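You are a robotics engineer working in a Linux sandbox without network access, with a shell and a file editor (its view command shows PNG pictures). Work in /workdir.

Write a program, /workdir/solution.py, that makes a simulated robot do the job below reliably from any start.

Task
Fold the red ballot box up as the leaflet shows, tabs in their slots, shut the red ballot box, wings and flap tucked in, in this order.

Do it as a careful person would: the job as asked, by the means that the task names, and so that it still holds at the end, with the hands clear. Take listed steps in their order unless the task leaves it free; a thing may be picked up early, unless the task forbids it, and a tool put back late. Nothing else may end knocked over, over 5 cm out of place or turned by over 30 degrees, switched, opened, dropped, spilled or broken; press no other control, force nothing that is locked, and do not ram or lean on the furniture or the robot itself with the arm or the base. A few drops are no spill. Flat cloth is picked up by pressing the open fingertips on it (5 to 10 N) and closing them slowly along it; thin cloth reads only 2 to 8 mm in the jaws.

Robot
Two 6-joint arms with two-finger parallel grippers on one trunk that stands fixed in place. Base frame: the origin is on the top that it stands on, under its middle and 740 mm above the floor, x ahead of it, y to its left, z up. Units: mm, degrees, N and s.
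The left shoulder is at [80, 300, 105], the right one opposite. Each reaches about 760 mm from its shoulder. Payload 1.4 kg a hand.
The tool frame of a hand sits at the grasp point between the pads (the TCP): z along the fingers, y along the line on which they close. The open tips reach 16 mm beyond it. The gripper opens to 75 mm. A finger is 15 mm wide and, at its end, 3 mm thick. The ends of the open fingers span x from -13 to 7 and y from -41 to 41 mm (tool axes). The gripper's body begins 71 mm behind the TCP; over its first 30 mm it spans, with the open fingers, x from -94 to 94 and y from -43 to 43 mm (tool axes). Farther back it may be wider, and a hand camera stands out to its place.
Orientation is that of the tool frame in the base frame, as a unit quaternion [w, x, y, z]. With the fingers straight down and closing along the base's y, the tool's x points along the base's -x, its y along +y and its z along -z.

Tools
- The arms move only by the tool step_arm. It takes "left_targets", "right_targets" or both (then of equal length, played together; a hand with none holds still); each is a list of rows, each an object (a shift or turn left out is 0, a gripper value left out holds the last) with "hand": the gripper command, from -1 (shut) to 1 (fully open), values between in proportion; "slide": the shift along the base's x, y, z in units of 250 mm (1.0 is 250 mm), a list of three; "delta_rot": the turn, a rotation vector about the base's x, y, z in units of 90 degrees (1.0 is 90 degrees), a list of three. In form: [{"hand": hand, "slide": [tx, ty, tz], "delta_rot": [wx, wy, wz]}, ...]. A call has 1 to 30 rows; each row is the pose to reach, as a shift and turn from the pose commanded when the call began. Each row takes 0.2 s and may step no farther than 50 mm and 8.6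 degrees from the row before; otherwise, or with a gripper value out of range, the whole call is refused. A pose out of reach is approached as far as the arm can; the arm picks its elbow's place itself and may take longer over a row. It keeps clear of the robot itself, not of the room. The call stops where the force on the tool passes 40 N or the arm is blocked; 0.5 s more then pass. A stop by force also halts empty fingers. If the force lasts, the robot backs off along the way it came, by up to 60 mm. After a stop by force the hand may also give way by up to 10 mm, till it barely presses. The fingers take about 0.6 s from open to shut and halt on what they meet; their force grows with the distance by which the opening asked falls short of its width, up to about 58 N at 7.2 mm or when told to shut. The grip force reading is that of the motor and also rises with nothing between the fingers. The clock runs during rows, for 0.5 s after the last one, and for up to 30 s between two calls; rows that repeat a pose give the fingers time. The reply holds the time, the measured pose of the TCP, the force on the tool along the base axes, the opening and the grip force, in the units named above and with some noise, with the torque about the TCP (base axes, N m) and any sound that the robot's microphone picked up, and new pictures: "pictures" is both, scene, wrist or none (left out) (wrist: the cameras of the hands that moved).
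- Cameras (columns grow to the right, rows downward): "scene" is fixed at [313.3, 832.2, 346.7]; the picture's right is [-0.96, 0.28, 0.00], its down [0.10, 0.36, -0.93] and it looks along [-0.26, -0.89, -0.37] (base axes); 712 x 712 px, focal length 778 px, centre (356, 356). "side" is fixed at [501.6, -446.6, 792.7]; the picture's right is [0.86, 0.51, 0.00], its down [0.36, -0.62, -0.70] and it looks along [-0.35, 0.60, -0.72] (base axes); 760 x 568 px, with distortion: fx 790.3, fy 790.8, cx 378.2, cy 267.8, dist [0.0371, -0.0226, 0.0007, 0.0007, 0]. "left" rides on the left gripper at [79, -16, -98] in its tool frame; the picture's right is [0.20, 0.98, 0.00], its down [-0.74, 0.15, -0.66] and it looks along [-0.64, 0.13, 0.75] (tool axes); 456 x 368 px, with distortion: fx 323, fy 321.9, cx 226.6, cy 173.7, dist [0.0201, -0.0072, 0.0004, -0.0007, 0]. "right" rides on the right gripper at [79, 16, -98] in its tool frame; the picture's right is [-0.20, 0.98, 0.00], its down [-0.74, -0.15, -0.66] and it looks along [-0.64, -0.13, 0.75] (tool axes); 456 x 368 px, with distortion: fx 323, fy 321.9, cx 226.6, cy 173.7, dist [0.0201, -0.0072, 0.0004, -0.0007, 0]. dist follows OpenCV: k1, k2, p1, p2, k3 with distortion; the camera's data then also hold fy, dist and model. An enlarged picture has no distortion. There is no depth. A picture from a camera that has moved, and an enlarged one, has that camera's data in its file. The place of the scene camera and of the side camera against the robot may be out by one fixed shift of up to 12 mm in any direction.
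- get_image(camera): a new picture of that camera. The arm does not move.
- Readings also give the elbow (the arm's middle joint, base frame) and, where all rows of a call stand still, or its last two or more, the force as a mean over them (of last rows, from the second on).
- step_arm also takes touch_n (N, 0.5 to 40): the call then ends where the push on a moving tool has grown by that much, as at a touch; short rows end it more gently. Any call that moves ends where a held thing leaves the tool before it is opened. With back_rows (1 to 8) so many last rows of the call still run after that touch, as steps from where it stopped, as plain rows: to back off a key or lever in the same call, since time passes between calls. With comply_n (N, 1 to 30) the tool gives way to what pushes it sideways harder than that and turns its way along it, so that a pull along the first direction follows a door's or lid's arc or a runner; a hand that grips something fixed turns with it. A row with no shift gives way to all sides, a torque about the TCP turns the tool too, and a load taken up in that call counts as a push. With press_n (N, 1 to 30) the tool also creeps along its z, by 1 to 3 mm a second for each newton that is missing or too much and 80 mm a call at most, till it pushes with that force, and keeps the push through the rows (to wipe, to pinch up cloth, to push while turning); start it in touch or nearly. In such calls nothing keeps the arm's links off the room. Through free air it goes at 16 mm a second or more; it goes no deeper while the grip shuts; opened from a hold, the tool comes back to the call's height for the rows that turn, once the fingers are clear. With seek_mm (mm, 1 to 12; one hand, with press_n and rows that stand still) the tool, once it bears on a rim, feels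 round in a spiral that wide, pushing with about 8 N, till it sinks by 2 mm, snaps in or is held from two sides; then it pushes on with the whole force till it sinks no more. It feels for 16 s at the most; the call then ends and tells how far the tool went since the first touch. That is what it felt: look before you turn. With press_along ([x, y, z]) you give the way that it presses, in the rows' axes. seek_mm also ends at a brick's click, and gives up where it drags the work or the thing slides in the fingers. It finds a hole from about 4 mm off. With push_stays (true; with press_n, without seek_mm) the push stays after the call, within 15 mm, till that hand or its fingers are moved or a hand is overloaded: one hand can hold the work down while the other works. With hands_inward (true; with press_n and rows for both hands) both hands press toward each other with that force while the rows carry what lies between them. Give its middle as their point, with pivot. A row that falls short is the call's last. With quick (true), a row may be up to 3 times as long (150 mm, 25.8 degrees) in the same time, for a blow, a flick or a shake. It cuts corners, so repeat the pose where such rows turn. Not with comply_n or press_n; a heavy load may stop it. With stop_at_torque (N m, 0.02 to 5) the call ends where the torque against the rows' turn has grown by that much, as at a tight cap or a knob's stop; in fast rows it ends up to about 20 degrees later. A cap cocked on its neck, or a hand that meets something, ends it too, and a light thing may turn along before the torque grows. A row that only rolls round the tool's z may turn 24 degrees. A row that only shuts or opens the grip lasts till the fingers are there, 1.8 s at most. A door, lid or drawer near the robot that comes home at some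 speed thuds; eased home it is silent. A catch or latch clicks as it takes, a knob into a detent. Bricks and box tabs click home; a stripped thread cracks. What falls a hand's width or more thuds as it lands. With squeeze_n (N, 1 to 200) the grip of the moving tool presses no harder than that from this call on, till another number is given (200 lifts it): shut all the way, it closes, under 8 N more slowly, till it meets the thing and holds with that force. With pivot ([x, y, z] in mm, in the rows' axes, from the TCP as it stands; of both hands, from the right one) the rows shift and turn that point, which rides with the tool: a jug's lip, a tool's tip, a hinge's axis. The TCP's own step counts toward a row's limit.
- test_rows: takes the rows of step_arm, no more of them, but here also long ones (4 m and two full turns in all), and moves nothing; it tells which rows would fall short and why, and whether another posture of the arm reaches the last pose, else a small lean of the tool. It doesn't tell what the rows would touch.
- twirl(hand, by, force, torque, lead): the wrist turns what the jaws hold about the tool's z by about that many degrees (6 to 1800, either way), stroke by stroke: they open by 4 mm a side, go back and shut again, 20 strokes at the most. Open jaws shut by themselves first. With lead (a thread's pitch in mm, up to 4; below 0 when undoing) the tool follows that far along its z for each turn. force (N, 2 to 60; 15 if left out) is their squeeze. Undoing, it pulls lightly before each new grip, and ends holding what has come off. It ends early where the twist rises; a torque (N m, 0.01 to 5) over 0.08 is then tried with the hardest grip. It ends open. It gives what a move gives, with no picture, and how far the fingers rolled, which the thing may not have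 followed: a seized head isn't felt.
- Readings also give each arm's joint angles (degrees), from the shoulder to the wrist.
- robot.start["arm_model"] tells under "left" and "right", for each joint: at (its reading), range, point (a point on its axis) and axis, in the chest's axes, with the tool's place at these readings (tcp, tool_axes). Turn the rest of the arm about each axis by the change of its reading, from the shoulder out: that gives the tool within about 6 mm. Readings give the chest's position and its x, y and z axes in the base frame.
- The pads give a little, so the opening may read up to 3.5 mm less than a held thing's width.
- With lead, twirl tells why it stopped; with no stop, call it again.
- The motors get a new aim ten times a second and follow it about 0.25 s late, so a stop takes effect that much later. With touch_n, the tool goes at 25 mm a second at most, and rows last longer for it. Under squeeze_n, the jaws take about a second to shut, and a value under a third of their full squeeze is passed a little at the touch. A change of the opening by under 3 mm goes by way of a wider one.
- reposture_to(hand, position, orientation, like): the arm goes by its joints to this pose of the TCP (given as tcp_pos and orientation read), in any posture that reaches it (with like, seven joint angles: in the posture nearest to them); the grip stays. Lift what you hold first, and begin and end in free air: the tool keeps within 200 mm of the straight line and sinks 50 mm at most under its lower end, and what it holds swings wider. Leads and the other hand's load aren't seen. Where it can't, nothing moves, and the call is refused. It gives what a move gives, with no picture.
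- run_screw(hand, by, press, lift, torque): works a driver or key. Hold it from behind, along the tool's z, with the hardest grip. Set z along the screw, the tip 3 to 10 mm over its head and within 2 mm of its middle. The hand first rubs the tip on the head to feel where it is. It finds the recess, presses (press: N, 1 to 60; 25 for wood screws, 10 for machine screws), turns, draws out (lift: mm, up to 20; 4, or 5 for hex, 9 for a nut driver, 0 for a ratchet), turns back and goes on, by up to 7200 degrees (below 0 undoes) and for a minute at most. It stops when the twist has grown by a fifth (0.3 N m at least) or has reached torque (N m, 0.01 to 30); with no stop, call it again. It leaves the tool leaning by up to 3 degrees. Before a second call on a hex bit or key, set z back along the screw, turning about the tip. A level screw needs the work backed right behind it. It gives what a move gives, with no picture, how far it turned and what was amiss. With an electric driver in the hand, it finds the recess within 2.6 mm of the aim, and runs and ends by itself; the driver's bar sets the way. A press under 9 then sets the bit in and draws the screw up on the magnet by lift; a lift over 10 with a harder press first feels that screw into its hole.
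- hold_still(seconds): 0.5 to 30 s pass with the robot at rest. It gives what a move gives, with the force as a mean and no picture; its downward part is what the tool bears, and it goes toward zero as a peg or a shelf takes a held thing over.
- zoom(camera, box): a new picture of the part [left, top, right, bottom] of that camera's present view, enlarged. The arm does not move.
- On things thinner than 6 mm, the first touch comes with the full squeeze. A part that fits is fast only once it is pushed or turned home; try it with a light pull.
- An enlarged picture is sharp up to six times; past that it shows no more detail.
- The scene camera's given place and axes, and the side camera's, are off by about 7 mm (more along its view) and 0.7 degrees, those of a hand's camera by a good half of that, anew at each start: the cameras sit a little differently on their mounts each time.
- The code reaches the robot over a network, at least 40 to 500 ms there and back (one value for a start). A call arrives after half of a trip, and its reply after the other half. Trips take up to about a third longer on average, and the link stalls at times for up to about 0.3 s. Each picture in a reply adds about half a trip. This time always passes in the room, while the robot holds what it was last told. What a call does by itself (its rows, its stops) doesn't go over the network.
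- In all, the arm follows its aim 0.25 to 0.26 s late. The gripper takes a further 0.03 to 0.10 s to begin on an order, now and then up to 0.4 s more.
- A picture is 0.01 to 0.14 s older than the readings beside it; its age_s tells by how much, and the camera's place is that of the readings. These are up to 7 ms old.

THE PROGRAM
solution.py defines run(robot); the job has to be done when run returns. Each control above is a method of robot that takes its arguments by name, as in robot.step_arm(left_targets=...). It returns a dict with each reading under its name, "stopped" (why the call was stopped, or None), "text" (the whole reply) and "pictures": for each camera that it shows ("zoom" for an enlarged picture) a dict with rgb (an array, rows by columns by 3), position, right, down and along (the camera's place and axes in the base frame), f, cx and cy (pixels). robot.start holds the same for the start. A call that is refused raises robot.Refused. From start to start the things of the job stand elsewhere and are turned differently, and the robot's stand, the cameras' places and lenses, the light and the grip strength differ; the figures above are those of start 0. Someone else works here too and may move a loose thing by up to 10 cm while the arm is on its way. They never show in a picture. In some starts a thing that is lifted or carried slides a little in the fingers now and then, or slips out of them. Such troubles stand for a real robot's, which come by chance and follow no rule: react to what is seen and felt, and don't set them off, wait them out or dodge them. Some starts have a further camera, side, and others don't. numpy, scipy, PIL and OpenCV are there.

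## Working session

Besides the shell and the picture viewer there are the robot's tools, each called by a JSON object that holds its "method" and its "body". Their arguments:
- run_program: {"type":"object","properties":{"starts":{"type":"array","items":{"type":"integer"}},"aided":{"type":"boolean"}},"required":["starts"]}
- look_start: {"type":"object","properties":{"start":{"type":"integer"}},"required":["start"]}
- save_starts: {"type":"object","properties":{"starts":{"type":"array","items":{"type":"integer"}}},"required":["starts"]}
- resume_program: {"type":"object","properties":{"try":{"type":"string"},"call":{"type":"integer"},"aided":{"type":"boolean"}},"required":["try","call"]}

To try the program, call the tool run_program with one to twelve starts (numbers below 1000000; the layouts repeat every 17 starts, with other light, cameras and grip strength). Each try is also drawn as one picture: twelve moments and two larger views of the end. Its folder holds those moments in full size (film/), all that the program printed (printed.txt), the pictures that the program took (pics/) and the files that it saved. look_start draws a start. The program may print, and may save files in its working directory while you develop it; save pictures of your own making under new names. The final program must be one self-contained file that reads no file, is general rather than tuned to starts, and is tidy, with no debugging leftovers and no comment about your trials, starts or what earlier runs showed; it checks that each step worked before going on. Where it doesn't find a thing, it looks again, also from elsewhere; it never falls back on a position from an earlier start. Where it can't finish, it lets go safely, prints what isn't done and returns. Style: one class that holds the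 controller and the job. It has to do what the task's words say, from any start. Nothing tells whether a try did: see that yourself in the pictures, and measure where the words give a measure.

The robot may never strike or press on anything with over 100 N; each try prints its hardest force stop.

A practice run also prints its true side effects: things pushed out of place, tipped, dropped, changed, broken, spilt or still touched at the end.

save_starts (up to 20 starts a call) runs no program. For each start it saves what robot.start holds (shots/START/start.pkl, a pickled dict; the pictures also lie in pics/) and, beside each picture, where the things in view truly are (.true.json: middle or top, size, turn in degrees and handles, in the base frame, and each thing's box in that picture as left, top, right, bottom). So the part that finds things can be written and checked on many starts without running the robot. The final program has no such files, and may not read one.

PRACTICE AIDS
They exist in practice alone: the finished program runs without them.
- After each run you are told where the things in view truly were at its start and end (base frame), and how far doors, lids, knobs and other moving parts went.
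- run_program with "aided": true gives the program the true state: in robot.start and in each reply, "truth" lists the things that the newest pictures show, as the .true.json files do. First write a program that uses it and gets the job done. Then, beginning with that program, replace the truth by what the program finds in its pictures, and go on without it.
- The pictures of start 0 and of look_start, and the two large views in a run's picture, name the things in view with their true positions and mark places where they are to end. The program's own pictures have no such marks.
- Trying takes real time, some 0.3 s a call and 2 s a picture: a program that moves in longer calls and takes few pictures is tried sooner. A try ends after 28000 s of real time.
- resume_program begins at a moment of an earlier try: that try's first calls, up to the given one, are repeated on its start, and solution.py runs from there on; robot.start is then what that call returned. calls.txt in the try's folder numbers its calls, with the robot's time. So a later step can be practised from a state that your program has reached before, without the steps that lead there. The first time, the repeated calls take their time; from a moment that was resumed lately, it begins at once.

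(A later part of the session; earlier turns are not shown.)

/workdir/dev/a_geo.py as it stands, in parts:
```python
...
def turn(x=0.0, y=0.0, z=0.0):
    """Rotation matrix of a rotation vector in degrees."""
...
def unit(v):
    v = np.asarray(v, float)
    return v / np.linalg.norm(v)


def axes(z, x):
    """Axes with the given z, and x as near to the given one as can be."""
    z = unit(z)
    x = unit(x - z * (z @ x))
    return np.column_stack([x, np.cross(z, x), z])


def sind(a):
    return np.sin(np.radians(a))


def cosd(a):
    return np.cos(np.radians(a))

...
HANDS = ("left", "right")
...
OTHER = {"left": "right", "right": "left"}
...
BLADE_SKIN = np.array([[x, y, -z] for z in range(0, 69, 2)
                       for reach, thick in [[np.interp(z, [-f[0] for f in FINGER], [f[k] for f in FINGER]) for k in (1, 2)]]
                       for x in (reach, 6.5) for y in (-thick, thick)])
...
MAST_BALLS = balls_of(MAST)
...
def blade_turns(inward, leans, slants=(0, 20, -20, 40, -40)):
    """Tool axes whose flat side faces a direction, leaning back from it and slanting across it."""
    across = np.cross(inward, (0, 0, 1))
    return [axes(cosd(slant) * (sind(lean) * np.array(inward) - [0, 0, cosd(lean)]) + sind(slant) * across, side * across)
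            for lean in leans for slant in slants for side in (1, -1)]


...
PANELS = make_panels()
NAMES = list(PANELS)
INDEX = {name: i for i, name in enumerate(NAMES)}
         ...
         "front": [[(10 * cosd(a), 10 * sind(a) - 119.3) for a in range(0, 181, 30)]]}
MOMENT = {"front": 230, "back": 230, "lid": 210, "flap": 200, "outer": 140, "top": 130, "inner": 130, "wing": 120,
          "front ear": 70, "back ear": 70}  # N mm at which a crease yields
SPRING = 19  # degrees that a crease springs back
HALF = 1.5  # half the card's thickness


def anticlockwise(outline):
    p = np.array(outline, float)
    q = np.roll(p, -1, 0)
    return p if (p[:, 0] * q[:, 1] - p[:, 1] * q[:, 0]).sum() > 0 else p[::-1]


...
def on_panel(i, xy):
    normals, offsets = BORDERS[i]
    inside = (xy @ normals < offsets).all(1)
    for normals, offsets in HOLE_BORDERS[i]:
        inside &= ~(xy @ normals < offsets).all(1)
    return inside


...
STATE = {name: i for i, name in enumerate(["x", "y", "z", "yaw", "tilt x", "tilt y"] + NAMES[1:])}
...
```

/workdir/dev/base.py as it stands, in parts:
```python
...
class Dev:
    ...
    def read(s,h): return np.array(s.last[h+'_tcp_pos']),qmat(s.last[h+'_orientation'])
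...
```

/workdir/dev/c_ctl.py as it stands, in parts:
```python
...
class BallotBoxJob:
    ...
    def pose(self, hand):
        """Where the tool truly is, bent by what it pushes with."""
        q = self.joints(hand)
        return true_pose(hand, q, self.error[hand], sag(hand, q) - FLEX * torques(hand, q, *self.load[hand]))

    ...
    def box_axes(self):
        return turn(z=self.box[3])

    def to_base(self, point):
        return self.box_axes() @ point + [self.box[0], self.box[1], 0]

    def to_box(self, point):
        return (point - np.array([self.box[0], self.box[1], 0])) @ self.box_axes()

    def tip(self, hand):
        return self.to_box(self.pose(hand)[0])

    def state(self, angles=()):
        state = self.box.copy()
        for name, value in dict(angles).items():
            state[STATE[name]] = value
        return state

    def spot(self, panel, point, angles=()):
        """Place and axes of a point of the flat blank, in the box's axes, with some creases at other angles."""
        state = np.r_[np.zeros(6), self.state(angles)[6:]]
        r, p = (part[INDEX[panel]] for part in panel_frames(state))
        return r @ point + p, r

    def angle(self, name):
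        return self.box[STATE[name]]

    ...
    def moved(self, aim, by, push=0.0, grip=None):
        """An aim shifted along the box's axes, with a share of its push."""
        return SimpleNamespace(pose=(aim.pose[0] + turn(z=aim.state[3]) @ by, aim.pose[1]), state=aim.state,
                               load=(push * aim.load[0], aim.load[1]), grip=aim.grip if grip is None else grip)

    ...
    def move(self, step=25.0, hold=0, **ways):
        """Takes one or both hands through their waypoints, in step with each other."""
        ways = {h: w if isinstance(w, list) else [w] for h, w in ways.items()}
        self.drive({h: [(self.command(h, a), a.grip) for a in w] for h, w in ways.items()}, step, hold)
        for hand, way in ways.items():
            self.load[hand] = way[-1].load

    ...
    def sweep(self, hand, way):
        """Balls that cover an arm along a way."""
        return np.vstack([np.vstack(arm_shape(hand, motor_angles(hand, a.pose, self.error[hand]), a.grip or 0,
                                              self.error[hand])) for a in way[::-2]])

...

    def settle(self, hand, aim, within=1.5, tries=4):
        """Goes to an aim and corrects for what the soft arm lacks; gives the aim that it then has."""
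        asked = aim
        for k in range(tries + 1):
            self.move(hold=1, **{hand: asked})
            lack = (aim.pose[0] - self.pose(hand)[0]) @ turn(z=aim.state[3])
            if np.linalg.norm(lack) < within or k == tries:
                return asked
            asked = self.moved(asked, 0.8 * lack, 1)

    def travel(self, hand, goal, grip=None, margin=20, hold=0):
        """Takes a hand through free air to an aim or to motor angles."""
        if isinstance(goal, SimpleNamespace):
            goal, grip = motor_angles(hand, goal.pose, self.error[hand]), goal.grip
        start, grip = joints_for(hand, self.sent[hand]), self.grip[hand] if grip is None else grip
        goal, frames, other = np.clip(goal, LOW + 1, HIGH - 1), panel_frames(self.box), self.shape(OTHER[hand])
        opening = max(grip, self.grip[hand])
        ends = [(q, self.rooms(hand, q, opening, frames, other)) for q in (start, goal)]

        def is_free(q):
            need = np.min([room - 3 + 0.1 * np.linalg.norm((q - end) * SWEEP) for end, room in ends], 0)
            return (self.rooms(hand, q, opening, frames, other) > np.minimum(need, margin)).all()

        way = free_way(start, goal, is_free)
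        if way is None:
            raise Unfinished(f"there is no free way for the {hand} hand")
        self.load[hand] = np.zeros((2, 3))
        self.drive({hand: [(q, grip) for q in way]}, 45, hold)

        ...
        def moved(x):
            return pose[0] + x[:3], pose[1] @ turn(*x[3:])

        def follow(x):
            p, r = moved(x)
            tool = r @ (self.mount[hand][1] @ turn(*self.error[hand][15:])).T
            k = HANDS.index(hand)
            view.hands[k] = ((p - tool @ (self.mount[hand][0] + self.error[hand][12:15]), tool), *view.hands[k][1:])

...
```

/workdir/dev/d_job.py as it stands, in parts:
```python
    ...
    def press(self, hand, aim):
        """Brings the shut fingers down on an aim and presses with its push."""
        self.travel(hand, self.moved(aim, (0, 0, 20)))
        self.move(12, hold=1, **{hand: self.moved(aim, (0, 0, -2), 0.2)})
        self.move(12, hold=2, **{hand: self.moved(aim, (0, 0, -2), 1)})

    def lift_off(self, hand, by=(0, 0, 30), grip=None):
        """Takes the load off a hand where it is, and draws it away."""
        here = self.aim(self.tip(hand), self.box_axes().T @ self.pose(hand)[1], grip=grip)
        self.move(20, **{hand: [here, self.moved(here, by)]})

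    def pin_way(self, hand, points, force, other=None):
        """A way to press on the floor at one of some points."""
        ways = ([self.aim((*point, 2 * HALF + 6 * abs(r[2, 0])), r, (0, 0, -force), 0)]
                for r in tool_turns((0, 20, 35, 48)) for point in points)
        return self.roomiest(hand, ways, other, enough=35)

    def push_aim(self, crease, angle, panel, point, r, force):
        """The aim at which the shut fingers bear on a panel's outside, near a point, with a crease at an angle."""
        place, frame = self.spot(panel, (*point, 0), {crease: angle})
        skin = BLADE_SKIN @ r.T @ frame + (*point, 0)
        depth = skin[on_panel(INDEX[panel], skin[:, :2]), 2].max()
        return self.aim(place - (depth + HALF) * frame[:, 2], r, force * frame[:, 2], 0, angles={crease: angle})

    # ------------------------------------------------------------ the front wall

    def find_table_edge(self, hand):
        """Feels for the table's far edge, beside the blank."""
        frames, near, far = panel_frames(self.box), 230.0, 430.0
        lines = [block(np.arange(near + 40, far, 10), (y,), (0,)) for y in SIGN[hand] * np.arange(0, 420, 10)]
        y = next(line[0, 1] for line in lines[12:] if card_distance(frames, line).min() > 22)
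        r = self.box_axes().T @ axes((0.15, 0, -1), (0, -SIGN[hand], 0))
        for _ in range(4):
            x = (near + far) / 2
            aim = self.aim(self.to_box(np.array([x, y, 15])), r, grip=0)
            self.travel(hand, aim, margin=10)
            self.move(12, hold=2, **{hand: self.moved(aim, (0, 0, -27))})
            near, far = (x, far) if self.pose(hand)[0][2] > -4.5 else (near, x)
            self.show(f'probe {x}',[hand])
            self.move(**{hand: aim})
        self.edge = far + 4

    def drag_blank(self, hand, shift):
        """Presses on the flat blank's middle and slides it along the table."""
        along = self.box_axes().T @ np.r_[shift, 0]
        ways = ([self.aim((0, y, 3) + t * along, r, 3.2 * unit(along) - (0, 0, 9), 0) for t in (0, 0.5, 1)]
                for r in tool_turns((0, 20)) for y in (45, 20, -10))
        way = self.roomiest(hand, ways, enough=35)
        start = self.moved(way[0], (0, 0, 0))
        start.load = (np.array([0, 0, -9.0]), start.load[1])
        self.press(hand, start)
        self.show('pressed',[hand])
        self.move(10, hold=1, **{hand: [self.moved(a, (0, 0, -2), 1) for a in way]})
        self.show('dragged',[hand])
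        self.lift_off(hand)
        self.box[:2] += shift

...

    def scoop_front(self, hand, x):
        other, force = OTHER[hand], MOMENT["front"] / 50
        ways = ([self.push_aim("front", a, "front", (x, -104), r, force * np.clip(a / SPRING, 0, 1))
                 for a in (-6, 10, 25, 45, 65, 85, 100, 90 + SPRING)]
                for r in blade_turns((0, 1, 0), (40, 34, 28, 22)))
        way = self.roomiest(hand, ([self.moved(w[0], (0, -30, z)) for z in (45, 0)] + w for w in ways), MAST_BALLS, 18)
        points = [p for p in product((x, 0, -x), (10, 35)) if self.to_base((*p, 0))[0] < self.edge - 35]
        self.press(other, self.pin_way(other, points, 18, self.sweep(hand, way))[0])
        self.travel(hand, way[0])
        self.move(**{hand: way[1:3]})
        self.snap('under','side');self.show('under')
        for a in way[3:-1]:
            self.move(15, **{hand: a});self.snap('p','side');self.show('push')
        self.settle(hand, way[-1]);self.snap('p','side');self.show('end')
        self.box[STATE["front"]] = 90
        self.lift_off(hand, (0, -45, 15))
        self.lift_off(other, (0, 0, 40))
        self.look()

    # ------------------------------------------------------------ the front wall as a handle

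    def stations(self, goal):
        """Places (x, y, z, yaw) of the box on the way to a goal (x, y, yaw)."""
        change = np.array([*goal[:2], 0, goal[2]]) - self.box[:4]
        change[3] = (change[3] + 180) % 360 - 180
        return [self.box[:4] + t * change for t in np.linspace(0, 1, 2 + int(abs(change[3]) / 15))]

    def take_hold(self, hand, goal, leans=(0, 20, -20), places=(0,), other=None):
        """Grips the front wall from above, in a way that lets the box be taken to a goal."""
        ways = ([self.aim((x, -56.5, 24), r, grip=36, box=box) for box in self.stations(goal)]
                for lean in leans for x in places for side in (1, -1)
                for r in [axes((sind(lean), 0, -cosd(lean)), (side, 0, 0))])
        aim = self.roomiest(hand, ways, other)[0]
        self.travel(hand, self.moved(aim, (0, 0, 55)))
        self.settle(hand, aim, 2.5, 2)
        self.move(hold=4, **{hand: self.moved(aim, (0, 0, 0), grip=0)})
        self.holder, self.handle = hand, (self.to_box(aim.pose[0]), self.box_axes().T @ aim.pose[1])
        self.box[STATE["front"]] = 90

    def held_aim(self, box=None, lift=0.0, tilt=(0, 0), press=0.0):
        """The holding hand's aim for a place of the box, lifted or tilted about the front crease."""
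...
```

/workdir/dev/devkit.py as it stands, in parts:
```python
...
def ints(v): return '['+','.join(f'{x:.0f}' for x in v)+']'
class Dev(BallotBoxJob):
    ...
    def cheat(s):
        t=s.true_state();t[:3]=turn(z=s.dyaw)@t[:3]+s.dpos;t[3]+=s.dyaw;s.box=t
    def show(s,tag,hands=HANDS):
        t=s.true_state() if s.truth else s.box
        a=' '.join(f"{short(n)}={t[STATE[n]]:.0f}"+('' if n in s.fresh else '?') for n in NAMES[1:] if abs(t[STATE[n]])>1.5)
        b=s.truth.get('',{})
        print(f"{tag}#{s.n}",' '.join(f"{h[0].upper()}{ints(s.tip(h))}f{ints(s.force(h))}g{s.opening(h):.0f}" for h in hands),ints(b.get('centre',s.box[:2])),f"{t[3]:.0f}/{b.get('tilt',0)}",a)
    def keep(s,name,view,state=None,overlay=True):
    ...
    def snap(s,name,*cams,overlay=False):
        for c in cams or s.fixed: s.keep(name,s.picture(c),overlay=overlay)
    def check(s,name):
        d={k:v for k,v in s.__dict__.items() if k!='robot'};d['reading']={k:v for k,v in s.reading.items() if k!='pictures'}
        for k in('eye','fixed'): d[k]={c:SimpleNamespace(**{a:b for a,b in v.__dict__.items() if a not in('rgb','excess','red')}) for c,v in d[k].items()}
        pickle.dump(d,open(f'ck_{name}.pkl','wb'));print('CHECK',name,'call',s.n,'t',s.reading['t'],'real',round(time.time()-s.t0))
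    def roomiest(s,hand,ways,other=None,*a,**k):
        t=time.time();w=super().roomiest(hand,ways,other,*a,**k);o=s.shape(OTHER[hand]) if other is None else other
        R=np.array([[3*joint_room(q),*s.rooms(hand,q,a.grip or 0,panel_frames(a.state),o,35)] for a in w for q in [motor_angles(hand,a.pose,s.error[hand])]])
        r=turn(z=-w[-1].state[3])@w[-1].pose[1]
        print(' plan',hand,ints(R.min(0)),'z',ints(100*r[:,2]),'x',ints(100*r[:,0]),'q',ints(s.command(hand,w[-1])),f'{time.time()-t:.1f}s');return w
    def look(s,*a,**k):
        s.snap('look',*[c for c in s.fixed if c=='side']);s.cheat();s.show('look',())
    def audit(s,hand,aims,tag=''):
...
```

{"method": "resume_program", "body": {"try": "025_start11", "call": 104, "aided": true}}

```text
start 11: the program ran to its end; ended at 423 s after 56 calls; force stops 0; side effects: ballot box is still touched; picture: runs/026_start11/film.png
truly, at the start (base frame, mm): red ballot box middle [186.0, 17.0, 2.0], turned 80.0 degrees; red ballot box right inner wall middle [223.0, 212.0, 2.0], turned to 0.0 degrees (shut 90.0, open 0.0); red ballot box right front ear middle [293.0, 119.0, 2.0], turned to -0.0 degrees (shut 90.0, open 0.0); red ballot box right wall top middle [216.0, 179.0, 2.0], turned to 0.0 degrees (shut 90.0, open 0.0); red ballot box left front ear middle [250.0, -117.0, 2.0], turned to -0.0 degrees (shut 90.0, open 0.0); red ballot box right outer wall middle [210.0, 144.0, 2.0], turned to -0.0 degrees (shut 90.0, open 0.0); red ballot box left inner wall middle [150.0, -179.0, 2.0], turned to 0.0 degrees (shut 90.0, open 0.0); red ballot box left wall top middle [157.0, -146.0, 2.0], turned to 0.0 degrees (shut 90.0, open 0.0); red ballot box left outer wall middle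 [163.0, -111.0, 2.0], turned to -0.0 degrees (shut 90.0, open 0.0); red ballot box right back ear middle [123.0, 150.0, 2.0], turned to -0.0 degrees (shut 90.0, open 0.0); red ballot box front wall middle [273.0, 1.0, 2.0], turned to 0.0 degrees (shut 90.0, open 0.0); red ballot box left back ear middle [80.0, -86.0, 2.0], turned to 0.0 degrees (shut 90.0, open 0.0); red ballot box right lid wing middle [34.0, 157.0, 2.0], turned to 0.0 degrees (shut 90.0, open 0.0); red ballot box back wall middle [100.0, 32.0, 2.0], turned to -0.0 degrees (shut 90.0, open 0.0)
truly, at the end (base frame, mm): red ballot box middle [211.0, 13.0, 2.0], turned 80.0 degrees; red ballot box front wall middle [269.0, 2.0, 33.0], turned to 85.1 degrees (shut 90.0, open 0.0); red ballot box back wall middle [124.0, 29.0, 2.0], turned to 0.1 degrees (shut 90.0, open 0.0); red ballot box right back ear middle [148.0, 146.0, 2.0], turned to 0.1 degrees (shut 90.0, open 0.0); red ballot box right outer wall middle [235.0, 140.0, 2.0], turned to 0.1 degrees (shut 90.0, open 0.0); red ballot box right front ear middle [294.0, 119.0, 31.0], turned to -8.3 degrees (shut 90.0, open 0.0); red ballot box right wall top middle [241.0, 175.0, 2.0], turned to -0.0 degrees (shut 90.0, open 0.0); red ballot box right lid wing middle [59.0, 153.0, 2.0], turned to 0.0 degrees (shut 90.0, open 0.0); red ballot box lid middle [39.0, 45.0, 2.0], turned to -0.1 degrees (shut 90.0, open 0.0); red ballot box right inner wall middle [247.0, 208.0, 2.0], turned to -0.0 degrees (shut 90.0, open 0.0); red ballot box left front ear middle [251.0, -116.0, 31.0], turned to -8.3 degrees (shut 90.0, open 0.0); red ballot box left back ear middle [104.0, -90.0, 2.0], turned to 0.0 degrees (shut 90.0, open 0.0); red ballot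 box left outer wall middle [187.0, -115.0, 2.0], turned to 0.0 degrees (shut 90.0, open 0.0); red ballot box left lid wing middle [19.0, -64.0, 2.0], turned to -0.0 degrees (shut 90.0, open 0.0); red ballot box tuck flap middle [-42.0, 59.0, 2.0], turned to 0.0 degrees (shut 90.0, open 0.0); red ballot box left wall top middle [181.0, -149.0, 2.0], turned to -0.0 degrees (shut 90.0, open 0.0)
truly, parts that move: red ballot box right inner wall turns from 90 (shut) to 0 (open) degrees: 0 at the start, 0 to 0 on the way, -0 at the end; red ballot box right front ear turns from 90 (shut) to 0 (open) degrees: -0 at the start, -23.1 to -0 on the way, -8.3 at the end; red ballot box right wall top turns from 90 (shut) to 0 (open) degrees: 0 at the start, 0 to 0 on the way, -0 at the end; red ballot box left front ear turns from 90 (shut) to 0 (open) degrees: -0 at the start, -23.1 to -0 on the way, -8.3 at the end; red ballot box right outer wall turns from 90 (shut) to 0 (open) degrees: -0 at the start, -0 to 0.8 on the way, 0.1 at the end; red ballot box left inner wall turns from 90 (shut) to 0 (open) degrees: 0 at the start, 0 to 0 on the way, 0 at the end; red ballot box left wall top turns from 90 (shut) to 0 (open) degrees: 0 at the start, 0 to 0 on the way, -0 at the end; red ballot box left outer wall turns from 90 (shut) to 0 (open) degrees: -0 at the start, -0 to 0.4 on the way, 0 at the end
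 plan right [36,146,187,186,61,35] z [34,54,-77] x [-94,20,-28] q [48,36,87,58,49,-24] 0.0s
 plan left [95,118,60,44,41,38] z [-30,-17,-94] x [69,-71,-9] q [69,-9,148,41,84,-73] 0.1s
 plan right [35,150,228,188,66,35] z [34,54,-77] x [-94,20,-28] q [39,49,60,76,47,-36] 0.0s
start 63.8
90 0 at 109.3 109.3 lack -14.8 [1,-4,-1] rest 63.9 63.8
112 0 at 126.4 126.5 lack -11.5 [2,-4,2] rest 70.9 70.9
112 0 at 128.1 128.1 lack -13.3 [1,-4,1] rest 73.9 73.9
112 20 at 128.5 128.8 lack -13.3 [2,-4,1] rest 76.3 76.3
135 0 at 137.6 137.7 lack -2.1 [1,-4,5] rest 80.0 79.9
135 10 at 138.2 138.7 lack -2.5 [1,-5,5] rest 82.5 82.5
160 0 at 144.7 145.1 lack 13.9 [-0,-5,12] rest 85.1 85.1
```

```bash
cd /workdir
python3 - <<'E'
p='dev/a_geo.py';s=open(p).read()
a=s.index('MOMENT =');b=s.index('HALF = 1.5')
s=s[:a]+'''MOMENT = {"front": 210, "back": 210, "lid": 190, "flap": 180, "outer": 130, "top": 120, "inner": 120, "wing": 110,
          "front ear": 62, "back ear": 62}  # N mm at which a crease yields
'''+s[b:]
s=s.replace('''def anticlockwise(''','''def sprung(angle):
    """Where a crease comes to rest after a fold to this angle."""
    return 0.6 * angle - 4


def anticlockwise(''')
open(p,'w').write(s)
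p='dev/c_ctl.py';s=open(p).read()
a=s.index('    def settle(');b=s.index('    def travel(')
s=s[:a]+'''    def follow(self, hand, way, within=2.0, tries=4, offset=(0, 0, 0)):
        """Goes through aims and corrects for what the soft arm lacks; gives the last correction."""
        way = way if isinstance(way, list) else [way]
        for k, aim in enumerate(way + way[-1:] * tries):
            self.move(hold=1, **{hand: self.moved(aim, offset, 1)})
            lack = (aim.pose[0] - self.pose(hand)[0]) @ turn(z=aim.state[3])
            self.trace(hand, aim, lack, offset)
            if k >= len(way) - 1 and np.linalg.norm(lack) < within:
                break
            offset = np.clip(offset + 0.8 * lack, -35, 35)
        return offset

'''+s[b:]
open(p,'w').write(s)
p='dev/devkit.py';s=open(p).read()
s=s.replace('''        s.snap('look',*[c for c in s.fixed if c=='side']);s.cheat();s.show('look',())''','''        s.snap('look');s.cheat();s.show('look',())
    verbose=0
    def trace(s,hand,aim,lack,offset):
        if s.verbose:
            if s.verbose>1: s.snap('t',s.cam)
            s.show(f' lack{ints(lack)}off{ints(offset)}',[hand])
    cam='side\'''')
s=s.replace("""{t[3]:.0f}/{b.get('tilt',0)}",a)""","""{t[3]:.0f}/{b.get('tilt',0)}",a if a!=getattr(s,'last_a',0) else '');s.last_a=a""")
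open(p,'w').write(s)
p='dev/d_job.py';s=open(p).read()
s=s.replace("            self.show(f'probe {x}',[hand])\n","").replace("        self.show('pressed',[hand])\n","").replace("        self.show('dragged',[hand])\n","")
s=s.replace('''        along = self.box_axes().T @ np.r_[shift, 0]
''','''        along = self.box_axes().T @ np.r_[shift, 0]
        along += 9 * unit(along)
''')
a=s.index('    def push_aim');b=s.index('    # ------------------------------------------------------------ the front wall')
s=s[:a]+'''    def push_aim(self, crease, angle, panel, point, r, angles=()):
        """The aim at which the shut fingers bear on a panel's outside, near a point, with a crease at an angle."""
        angles = {crease: angle, **dict(angles)}
        place, frame = self.spot(panel, (*point, 0), angles)
        skin = BLADE_SKIN @ r.T @ frame + (*point, 0)
        depth = skin[np.any([on_panel(i, skin[:, :2]) for i in range(len(NAMES))], 0) & (skin[:, 2] < 25), 2].max()
        _, hinge, (dx, dy), _ = PANELS[crease]
        lever = abs(np.subtract(point, hinge) @ (dy, -dx))
        force = MOMENT[crease.rstrip("+-")] / lever * np.clip((angle - self.angle(crease)) / 20, 0, 1)
        return self.aim(place - (depth + HALF) * frame[:, 2], r, force * frame[:, 2], 0, angles=angles)

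'''+s[b:]
s=s.replace("skin[np.any([on_panel(i, skin[:, :2]) for i in range(len(NAMES))], 0) & (skin[:, 2] < 25), 2].max()","skin[on_panel(INDEX[panel], skin[:, :2]), 2].max()")
a=s.index('    def scoop_front')
s=s[:a]+'''    def scoop_front(self, hand, x):
        other = OTHER[hand]
        ways = ([self.push_aim("front", a, "front", (x, y), r) for a, y in
                 ((-4, -110), (12, -110), (30, -107), (50, -104), (70, -104), (90, -104), (110, -104), (128, -104), (144, -104))]
                for r in blade_turns((0, 1, 0), (40, 34, 28, 22)))
        way = self.roomiest(hand, ([self.moved(w[0], (0, -30, z)) for z in (45, 0)] + w for w in ways), MAST_BALLS, 18)
        points = [p for p in product((x, 0, -x), (25, 40)) if self.to_base((*p, 0))[0] < self.edge - 35]
        self.press(other, self.pin_way(other, points, 20, self.sweep(hand, way))[0])
        self.travel(hand, way[0])
        self.follow(hand, way[1:], 2.5)
        self.move(**{hand: [self.moved(a, (0, 0, 0)) for a in way[-2:-5:-1]] + [self.moved(way[-4], (0, -35, 10))]})
        self.box[STATE["front"]] = sprung(144)
        self.lift_off(other, (0, 0, 40))
        self.look()

    # ------------------------------------------------------------ the front wall as a handle

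    def stations(self, goal):
        """Places (x, y, z, yaw) of the box on the way to a goal (x, y, yaw)."""
        change = np.array([*goal[:2], 0, goal[2]]) - self.box[:4]
        change[3] = (change[3] + 180) % 360 - 180
        return [self.box[:4] + t * change for t in np.linspace(0, 1, 2 + int(abs(change[3]) / 15))]

    def take_hold(self, hand, goal, leans=(0, 20, -20), places=(0,), other=None):
        """Grips the front wall from above, in a way that lets the box be taken to a goal."""
        ways = ([self.aim((x, -56.5, 24), r, grip=44, box=box) for box in self.stations(goal)]
                for lean in leans for x in places for side in (1, -1)
                for r in [axes((sind(lean), 0, -cosd(lean)), (side, 0, 0))])
        aim = self.roomiest(hand, ways, other)[0]
        over = self.moved(aim, (0, -40 * cosd(self.angle("front")), 0))
        self.travel(hand, self.moved(over, (0, 0, 55)))
        offset = self.follow(hand, over, 2.5, 2)
        self.move(hold=4, **{hand: self.moved(aim, offset, grip=0)})
        self.holder, self.handle = hand, (self.to_box(aim.pose[0]), self.box_axes().T @ aim.pose[1])
        self.box[STATE["front"]] = 90

    def held_aim(self, box=None, lift=0.0, tilt=0.0, press=0.0):
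        """The holding hand's aim for a place of the box, lifted, or tilted so that its + end rises."""
        (place, r), lean, pivot = self.handle, turn(y=-tilt), np.array([-98 * np.sign(tilt), 0, 0])
        return self.aim(pivot + lean @ (place - pivot) + (0, 0, lift), lean @ r, (0, 0, -press), 0, box=box)

    def carry(self, goal):
        stations = self.stations(goal)
        self.move(**{self.holder: [self.held_aim(box, 3) for box in stations]})
        self.box[:4] = stations[-1]
        self.follow(self.holder, self.held_aim(), 2.5, 2)

    def let_go(self):
        hand, self.holder = self.holder, None
        here = self.aim(self.tip(hand), self.handle[1], grip=44)
        self.move(hold=3, **{hand: here})
        self.move(**{hand: self.moved(here, (0, 0, 60))})

    # ------------------------------------------------------------ the back wall

    def back_ways(self, x):
        for r in blade_turns((0, -1, 0), (54, 48, 42)):
            way = [self.push_aim("back", a, "flap", (x, y), r) for a, y in ((5, 274), (20, 270), (38, 266), (56, 262), (74, 258), (92, 250))]
            way += [self.push_aim("back", a, "lid", (x, y), r) for a, y in ((102, 200), (106, 145))]
            way += [self.push_aim("back", a, "back", (x, 106), r) for a in (108, 118)]
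            yield [self.moved(way[0], (0, 30, z)) for z in (30, 0)] + way

    def raise_back(self, hand, goal):
        other, end = OTHER[hand], np.sign(cosd(goal[2]))
        self.travel(other, self.home[other])
        self.take_hold(hand, goal);self.snap('held','side');self.show('held')
        self.carry(goal);self.look()
        way = self.roomiest(other, self.back_ways(52 * end))
        self.travel(other, way[0])
        self.move(hold=2, **{hand: self.held_aim(tilt=13 * end)});self.snap('tilt','side','scene');self.show('tilt')
        self.follow(other, way[1:3], 3, 1)
        self.move(**{hand: self.held_aim()})
        self.let_go();self.snap('rest','side');self.show('rest')
        self.press(hand, self.pin_way(hand, list(product((50 * end, 15 * end), (10, -5))), 18, self.sweep(other, way))[0])
        self.verbose=2
        self.follow(other, way[3:], 3)
        self.verbose=0
        self.move(**{other: [self.moved(way[-1], (0, y, 0)) for y in (0, 70)]})
        self.look()
'''
open(p,'w').write(s)
E
cat > dev/exp.py <<'E'
def run(robot):
    s=Dev(robot);s.home={h:np.array([0,15,82,78,90,0.]) for h in HANDS}
    s.verbose=1;s.scoop_front('right',45);s.check('front');s.verbose=0
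    s.raise_back('right',(205,-95,-15));s.check('back')
E
./mk 024_start11 edge && time python3 dev/off.py
```

```text
/workdir/runs/024_start11/ck_edge.pkl call 77
 plan right [37,148,193,187,14,8] z [34,53,-78] x [-94,19,-28] q [48,36,84,62,48,-24] 0.4s
 plan left [95,118,59,49,41,38] z [-30,-17,-94] x [69,-71,-9] q [69,-9,148,40,84,-73] 2.1s
 plan right [69,77,113,106,61,43] z [0,0,-100] x [-100,0,0] q [37,-9,132,57,87,53] 0.1s
 plan left [94,98,109,18,17,35] z [34,-76,-55] x [-94,-28,-20] q [44,12,132,-11,58,56] 0.6s
 plan right [35,135,217,14,43,18] z [-57,0,-82] x [-82,0,57] q [25,40,97,59,76,35] 8.5s
real	0m14.188s
user	0m12.346s
sys	0m1.926s
```

{"method": "resume_program", "body": {"try": "024_start11", "call": 77, "aided": true}}

```text
start 11: the program ran to its end; ended at 295 s after 75 calls; force stops 0; side effects: ballot box is still touched; ballot box lid is still touched; picture: runs/027_start11/film.png
truly, at the start (base frame, mm): red ballot box middle [186.0, 17.0, 2.0], turned 80.0 degrees; red ballot box right inner wall middle [223.0, 212.0, 2.0], turned to 0.0 degrees (shut 90.0, open 0.0); red ballot box right front ear middle [293.0, 119.0, 2.0], turned to -0.0 degrees (shut 90.0, open 0.0); red ballot box right wall top middle [216.0, 179.0, 2.0], turned to 0.0 degrees (shut 90.0, open 0.0); red ballot box left front ear middle [250.0, -117.0, 2.0], turned to -0.0 degrees (shut 90.0, open 0.0); red ballot box right outer wall middle [210.0, 144.0, 2.0], turned to -0.0 degrees (shut 90.0, open 0.0); red ballot box left inner wall middle [150.0, -179.0, 2.0], turned to 0.0 degrees (shut 90.0, open 0.0); red ballot box left wall top middle [157.0, -146.0, 2.0], turned to 0.0 degrees (shut 90.0, open 0.0); red ballot box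 left outer wall middle [163.0, -111.0, 2.0], turned to -0.0 degrees (shut 90.0, open 0.0); red ballot box right back ear middle [123.0, 150.0, 2.0], turned to -0.0 degrees (shut 90.0, open 0.0); red ballot box front wall middle [273.0, 1.0, 2.0], turned to 0.0 degrees (shut 90.0, open 0.0); red ballot box left back ear middle [80.0, -86.0, 2.0], turned to 0.0 degrees (shut 90.0, open 0.0); red ballot box right lid wing middle [34.0, 157.0, 2.0], turned to 0.0 degrees (shut 90.0, open 0.0); red ballot box back wall middle [100.0, 32.0, 2.0], turned to -0.0 degrees (shut 90.0, open 0.0)
truly, at the end (base frame, mm): red ballot box middle [204.0, -115.0, 2.0], turned -12.0 degrees; red ballot box lid middle [230.0, 15.0, 92.0], turned to -0.7 degrees (shut 90.0, open 0.0); red ballot box right lid wing middle [338.0, -7.0, 92.0], turned to -1.4 degrees (shut 90.0, open 0.0); red ballot box right outer wall middle [331.0, -141.0, 2.0], turned to 0.2 degrees (shut 90.0, open 0.0); red ballot box back wall middle [219.0, -40.0, 26.0], turned to 50.4 degrees (shut 90.0, open 0.0); red ballot box right back ear middle [336.0, -65.0, 25.0], turned to 1.1 degrees (shut 90.0, open 0.0); red ballot box right front ear middle [309.0, -200.0, 31.0], turned to -1.8 degrees (shut 90.0, open 0.0); red ballot box front wall middle [191.0, -175.0, 32.0], turned to 81.6 degrees (shut 90.0, open 0.0); red ballot box right wall top middle [365.0, -148.0, 2.0], turned to 0.0 degrees (shut 90.0, open 0.0); red ballot box tuck flap middle [241.0, 67.0, 155.0], turned to 0.8 degrees (shut 90.0, open 0.0); red ballot box right inner wall middle [399.0, -155.0, 2.0], turned to 0.0 degrees (shut 90.0, open 0.0); red ballot box left lid wing middle [122.0, 36.0, 93.0], turned to 1.0 degrees (shut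 90.0, open 0.0); red ballot box left back ear middle [101.0, -17.0, 25.0], turned to 1.2 degrees (shut 90.0, open 0.0); red ballot box left outer wall middle [76.0, -89.0, 2.0], turned to 0.1 degrees (shut 90.0, open 0.0); red ballot box left front ear middle [74.0, -152.0, 31.0], turned to -1.8 degrees (shut 90.0, open 0.0); red ballot box left wall top middle [42.0, -82.0, 2.0], turned to 0.8 degrees (shut 90.0, open 0.0)
truly, parts that move: red ballot box right inner wall turns from 90 (shut) to 0 (open) degrees: 0 at the start, 0 to 0 on the way, 0 at the end; red ballot box right front ear turns from 90 (shut) to 0 (open) degrees: -0 at the start, -15.4 to -0 on the way, -1.8 at the end; red ballot box right wall top turns from 90 (shut) to 0 (open) degrees: 0 at the start, 0 to 0 on the way, 0 at the end; red ballot box left front ear turns from 90 (shut) to 0 (open) degrees: -0 at the start, -15.4 to -0 on the way, -1.8 at the end; red ballot box right outer wall turns from 90 (shut) to 0 (open) degrees: -0 at the start, -0 to 1.9 on the way, 0.2 at the end; red ballot box left inner wall turns from 90 (shut) to 0 (open) degrees: 0 at the start, 0 to 2.1 on the way, 1.2 at the end; red ballot box left wall top turns from 90 (shut) to 0 (open) degrees: 0 at the start, 0 to 5.7 on the way, 0.8 at the end; red ballot box left outer wall turns from 90 (shut) to 0 (open) degrees: -0 at the start, -0 to 2.6 on the way, 0.1 at the end
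,10,6]#92 R[42,-24,35]f[-1,-7,5]g0 [211,13,2] 79/0 F=138 fe+=-6 fe-=-6
 lack[2,3,-2]off[4,13,4]#93 R[43,-23,34]f[-1,-7,5]g0 [211,13,2] 79/0 F=140 fe+=-10 fe-=-10
 lack[2,2,-1]off[5,15,3]#94 R[43,-22,33]f[-2,-8,6]g0 [211,13,2] 79/0 F=142 fe+=-14 fe-=-14
 lack[2,1,-0]off[7,16,2]#95 R[43,-22,33]f[-3,-8,6]g0 [211,13,2] 79/0 F=142 fe+=-15 fe-=-15
look#99  [211,13,2] 79/0 F=82 fe+=-2 fe-=-2
CHECK front call 99 t 211.3 real 49
 plan right [70,77,113,108,61,43] z [0,0,-100] x [-100,0,0] q [37,-9,132,57,87,53] 0.1s
held#105 L[312,-109,137]f[-0,0,0]g0 R[-1,-57,22]f[0,-0,1]g2 [211,14,2] 79/0 F=90 fe+=-2 fe-=-2
look#110  [205,-100,3] -15/1 F=89 fe+=-2 fe-=-2
 plan left [94,99,110,17,17,35] z [34,-76,-55] x [-94,-28,-20] q [44,13,131,-11,58,56] 0.5s
tilt#114 L[53,304,37]f[1,0,0]g0 R[-14,-55,47]f[1,0,2]g2 [198,-99,28] -15/10 F=90 fe+=-2 fe-=-2 o-=3 t-=6 i-=2
rest#120 L[51,275,4]f[1,0,-0]g0 R[-4,-59,80]f[0,-1,-1]g44 [204,-104,2] -15/0 F=82 B=2 L=2 fe+=-2 fe-=-2
 plan right [34,134,219,14,43,21] z [-57,0,-82] x [-82,-0,57] q [25,41,96,60,76,34] 5.1s
 lack[1,-3,4]off[0,0,0]#125 L[51,264,60]f[-1,3,-1]g0 [203,-105,2] -15/0 F=82 B=10 L=9 P=3 fe+=-2 fe-=-2
 lack[-1,2,1]off[1,-3,3]#127 L[53,224,124]f[0,1,-2]g0 [203,-105,2] -15/0 F=82 B=25 L=14 P=5 fe+=-2 fe-=-2
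 lack[2,-0,2]off[0,-1,4]#129 L[50,175,167]f[-0,2,-1]g0 [203,-105,2] -15/0 F=82 B=45 L=13 P=4 fe+=-2 fe-=-2
 lack[2,-2,-4]off[2,-1,6]#131 L[50,118,198]f[-1,1,-0]g0 [203,-105,2] -15/0 F=82 B=63 L=12 P=4 fe+=-2 fe-=-2
 lack[1,2,-5]off[3,-3,3]#133 L[51,52,200]f[-2,1,-0]g0 [203,-105,2] -15/0 F=82 B=83 L=11 P=4 fe+=-2 fe-=-2
 lack[-7,1,-35]off[4,-1,-1]#135 L[59,30,177]f[-2,7,8]g0 [203,-105,2] -15/0 F=82 B=91 L=10 P=4 fe+=-2 fe-=-2
 lack[-9,21,-78]off[-2,-1,-29]#137 L[61,15,166]f[-8,18,18]g0 [203,-105,2] -15/0 F=82 B=95 L=12 P=8 fe+=-2 w+=-6 fe-=-2
 lack[-27,2,-43]off[-9,16,-35]#139 L[79,43,93]f[-3,18,14]g0 [204,-107,2] -14/0 F=82 B=97 fe+=-2 be+=3 w+=-2 fe-=-2
 lack[27,-16,34]off[-31,18,-35]#141 L[25,53,14]f[2,1,-1]g0 [204,-108,2] -14/0 F=82 B=96 fe+=-2 be+=5 fe-=-2
 lack[27,-15,33]off[-9,5,-8]#143 L[25,52,14]f[-1,4,-1]g0 [204,-108,2] -14/0 
 lack[22,-13,25]off[12,-7,18]#145 L[30,50,22]f[-4,6,-2]g0 [204,-109,2] -13/0 
 lack[18,-11,22]off[30,-18,35]#147 L[34,48,25]f[-6,9,0]g0 [204,-110,2] -13/0 F=82 B=96 L=-2 fe+=-2 be+=5 fe-=-2
 lack[15,-6,21]off[35,-27,35]#149 L[37,43,26]f[-8,11,0]g0 [204,-115,2] -12/0 F=82 B=97 L=-5 fe+=-2 w+=-2 fe-=-2
look#152  [204,-115,2] -11/0 F=82 B=50 fe+=-2 fe-=-2
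CHECK back call 152 t 293.5 real 177
```

```bash
cd /workdir; ./v 6 320 'side|tilt'
```

```text
/workdir/runs/027_start11 20
```

View /workdir/pics/m.png

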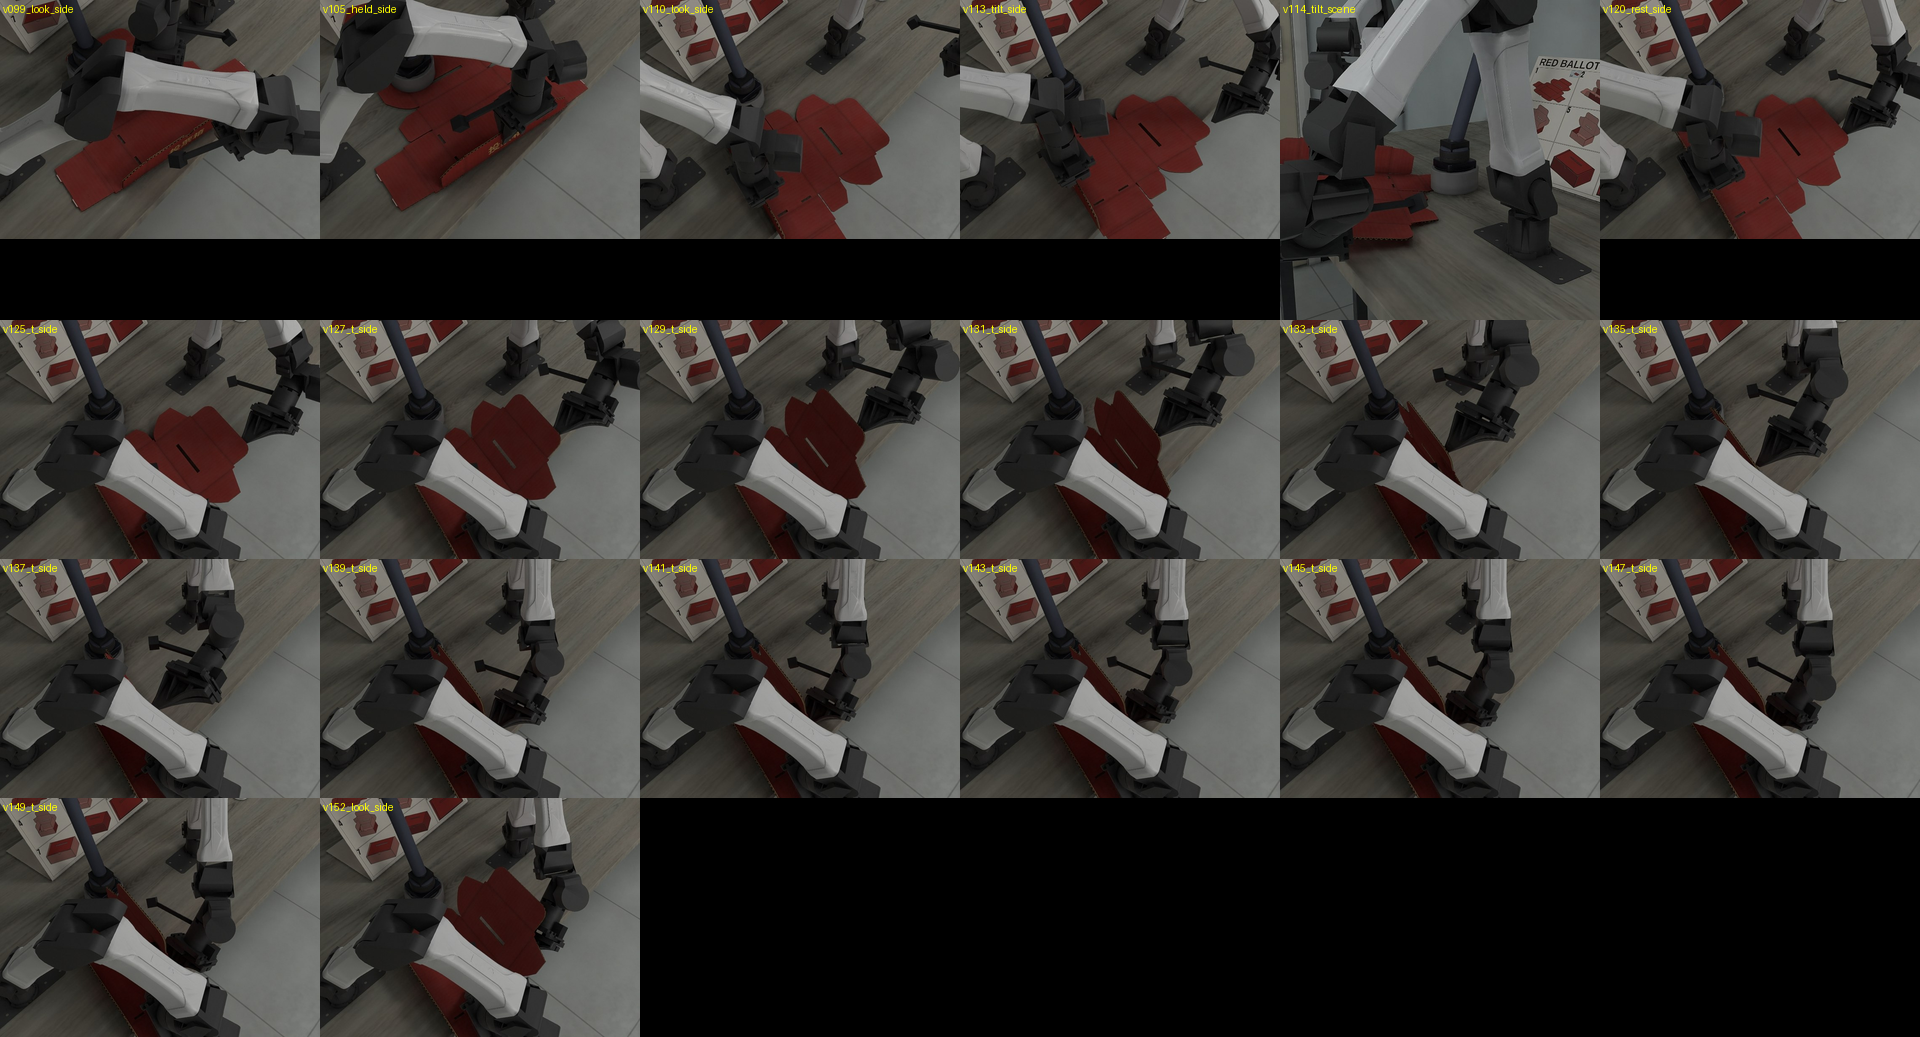

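```bash
cd /workdir; python3 - <<'E'
p='dev/d_job.py';s=open(p).read()
a=s.index('    def pin_way');b=s.index('    def push_aim')
s=s[:a]+'''    def pin(self, hand, points, way, leans):
        """Presses the floor down at one of some points, clear of the other hand's way and of what that folds."""
        ways = ([self.aim((*point, 2 * HALF + 6 * abs(r[2, 0])), r, (0, 0, -20), 0, angles=angles)
                 for angles in ({}, zip(NAMES[1:], way[-1].state[6:]))]
                for r in tool_turns(leans) for point in points)
        self.press(hand, self.roomiest(hand, ways, self.sweep(OTHER[hand], way[-3:]), 25)[0])

'''+s[b:]
s=s.replace("self.press(other, self.pin_way(other, points, 20, self.sweep(hand, way))[0])","self.pin(other, points, way, (0, 20, 35))")
s=s.replace("self.press(hand, self.pin_way(hand, list(product((50 * end, 15 * end), (10, -5))), 18, self.sweep(other, way))[0])",
 "self.pin(hand, list(product((40 * end, 0), (15, 0))), way, (48, 40))")
s=s.replace("        self.verbose=2\n","        self.verbose=1\n")
s=s.replace('''        self.move(**{other: [self.moved(way[-1], (0, y, 0)) for y in (0, 70)]})
''','''        self.snap('end','side');self.show('end')
        self.move(**{other: [self.moved(way[-1], (0, y, 0)) for y in (0, 85)]})
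        self.lift_off(hand, (0, -10, 70))
''')
open(p,'w').write(s)
p='dev/c_ctl.py';s=open(p).read()
s=s.replace("offset = np.clip(offset + 0.8 * lack, -35, 35)","offset = np.clip(offset + 0.8 * np.clip(lack, -12, 12), -25, 25)")
open(p,'w').write(s)
E
cat > dev/exp.py <<'E'
def run(robot):
    s=Dev(robot);s.home={h:np.array([0,15,82,78,90,0.]) for h in HANDS}
    s.raise_back('right',(205,-95,-15));s.check('back')
E
./mk 027_start11 front && time python3 dev/off.py
```

```text
/workdir/runs/027_start11/ck_front.pkl call 99
 plan right [70,77,113,108,61,43] z [0,0,-100] x [-100,0,0] q [37,-9,132,57,87,53] 0.0s
 plan left [94,98,109,18,17,35] z [34,-76,-55] x [-94,-28,-20] q [44,12,132,-11,58,56] 0.4s
 plan right [71,76,148,46,40,8] z [-0,64,-77] x [-100,0,0] q [17,-6,155,21,71,37] 1.5s
real	0m3.755s
user	0m3.707s
sys	0m0.120s
```

```bash
cd /workdir; python3 - <<'E'
p='dev/d_job.py';s=open(p).read()
s=s.replace("list(product((40 * end, 0), (15, 0))), way, (48, 40))","list(product((40 * end, 0), (-18, -25))), way, (14, 22, 32))")
s=s.replace("for a in (108, 118)]","for a in (108, 114)]")
open(p,'w').write(s)
E
for g in "205,-95,-15" "215,-80,-30" "215,-70,-45"; do sed -i "s/raise_back('right',([^)]*))/raise_back('right',($g))/" dev/exp.py; ./mk 027_start11 front >/dev/null; python3 dev/off.py 2>&1 | tail -4; done
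```

```text
 plan right [70,77,113,108,61,43] z [0,0,-100] x [-100,0,0] q [37,-9,132,57,87,53] 0.1s
 plan left [94,98,110,18,17,35] z [34,-76,-55] x [-94,-28,-20] q [44,12,132,-11,58,56] 0.4s
 plan right [129,100,171,39,40,12] z [-19,32,-93] x [-98,-3,19] q [20,6,135,40,79,34] 3.7s
  File "<string>", line 1135, in raise_back
  File "<string>", line 1209, in roomiest
  File "<string>", line 739, in roomiest
Unfinished: the left hand has no room to work
  File "<string>", line 1135, in raise_back
  File "<string>", line 1209, in roomiest
  File "<string>", line 739, in roomiest
Unfinished: the left hand has no room to work
```

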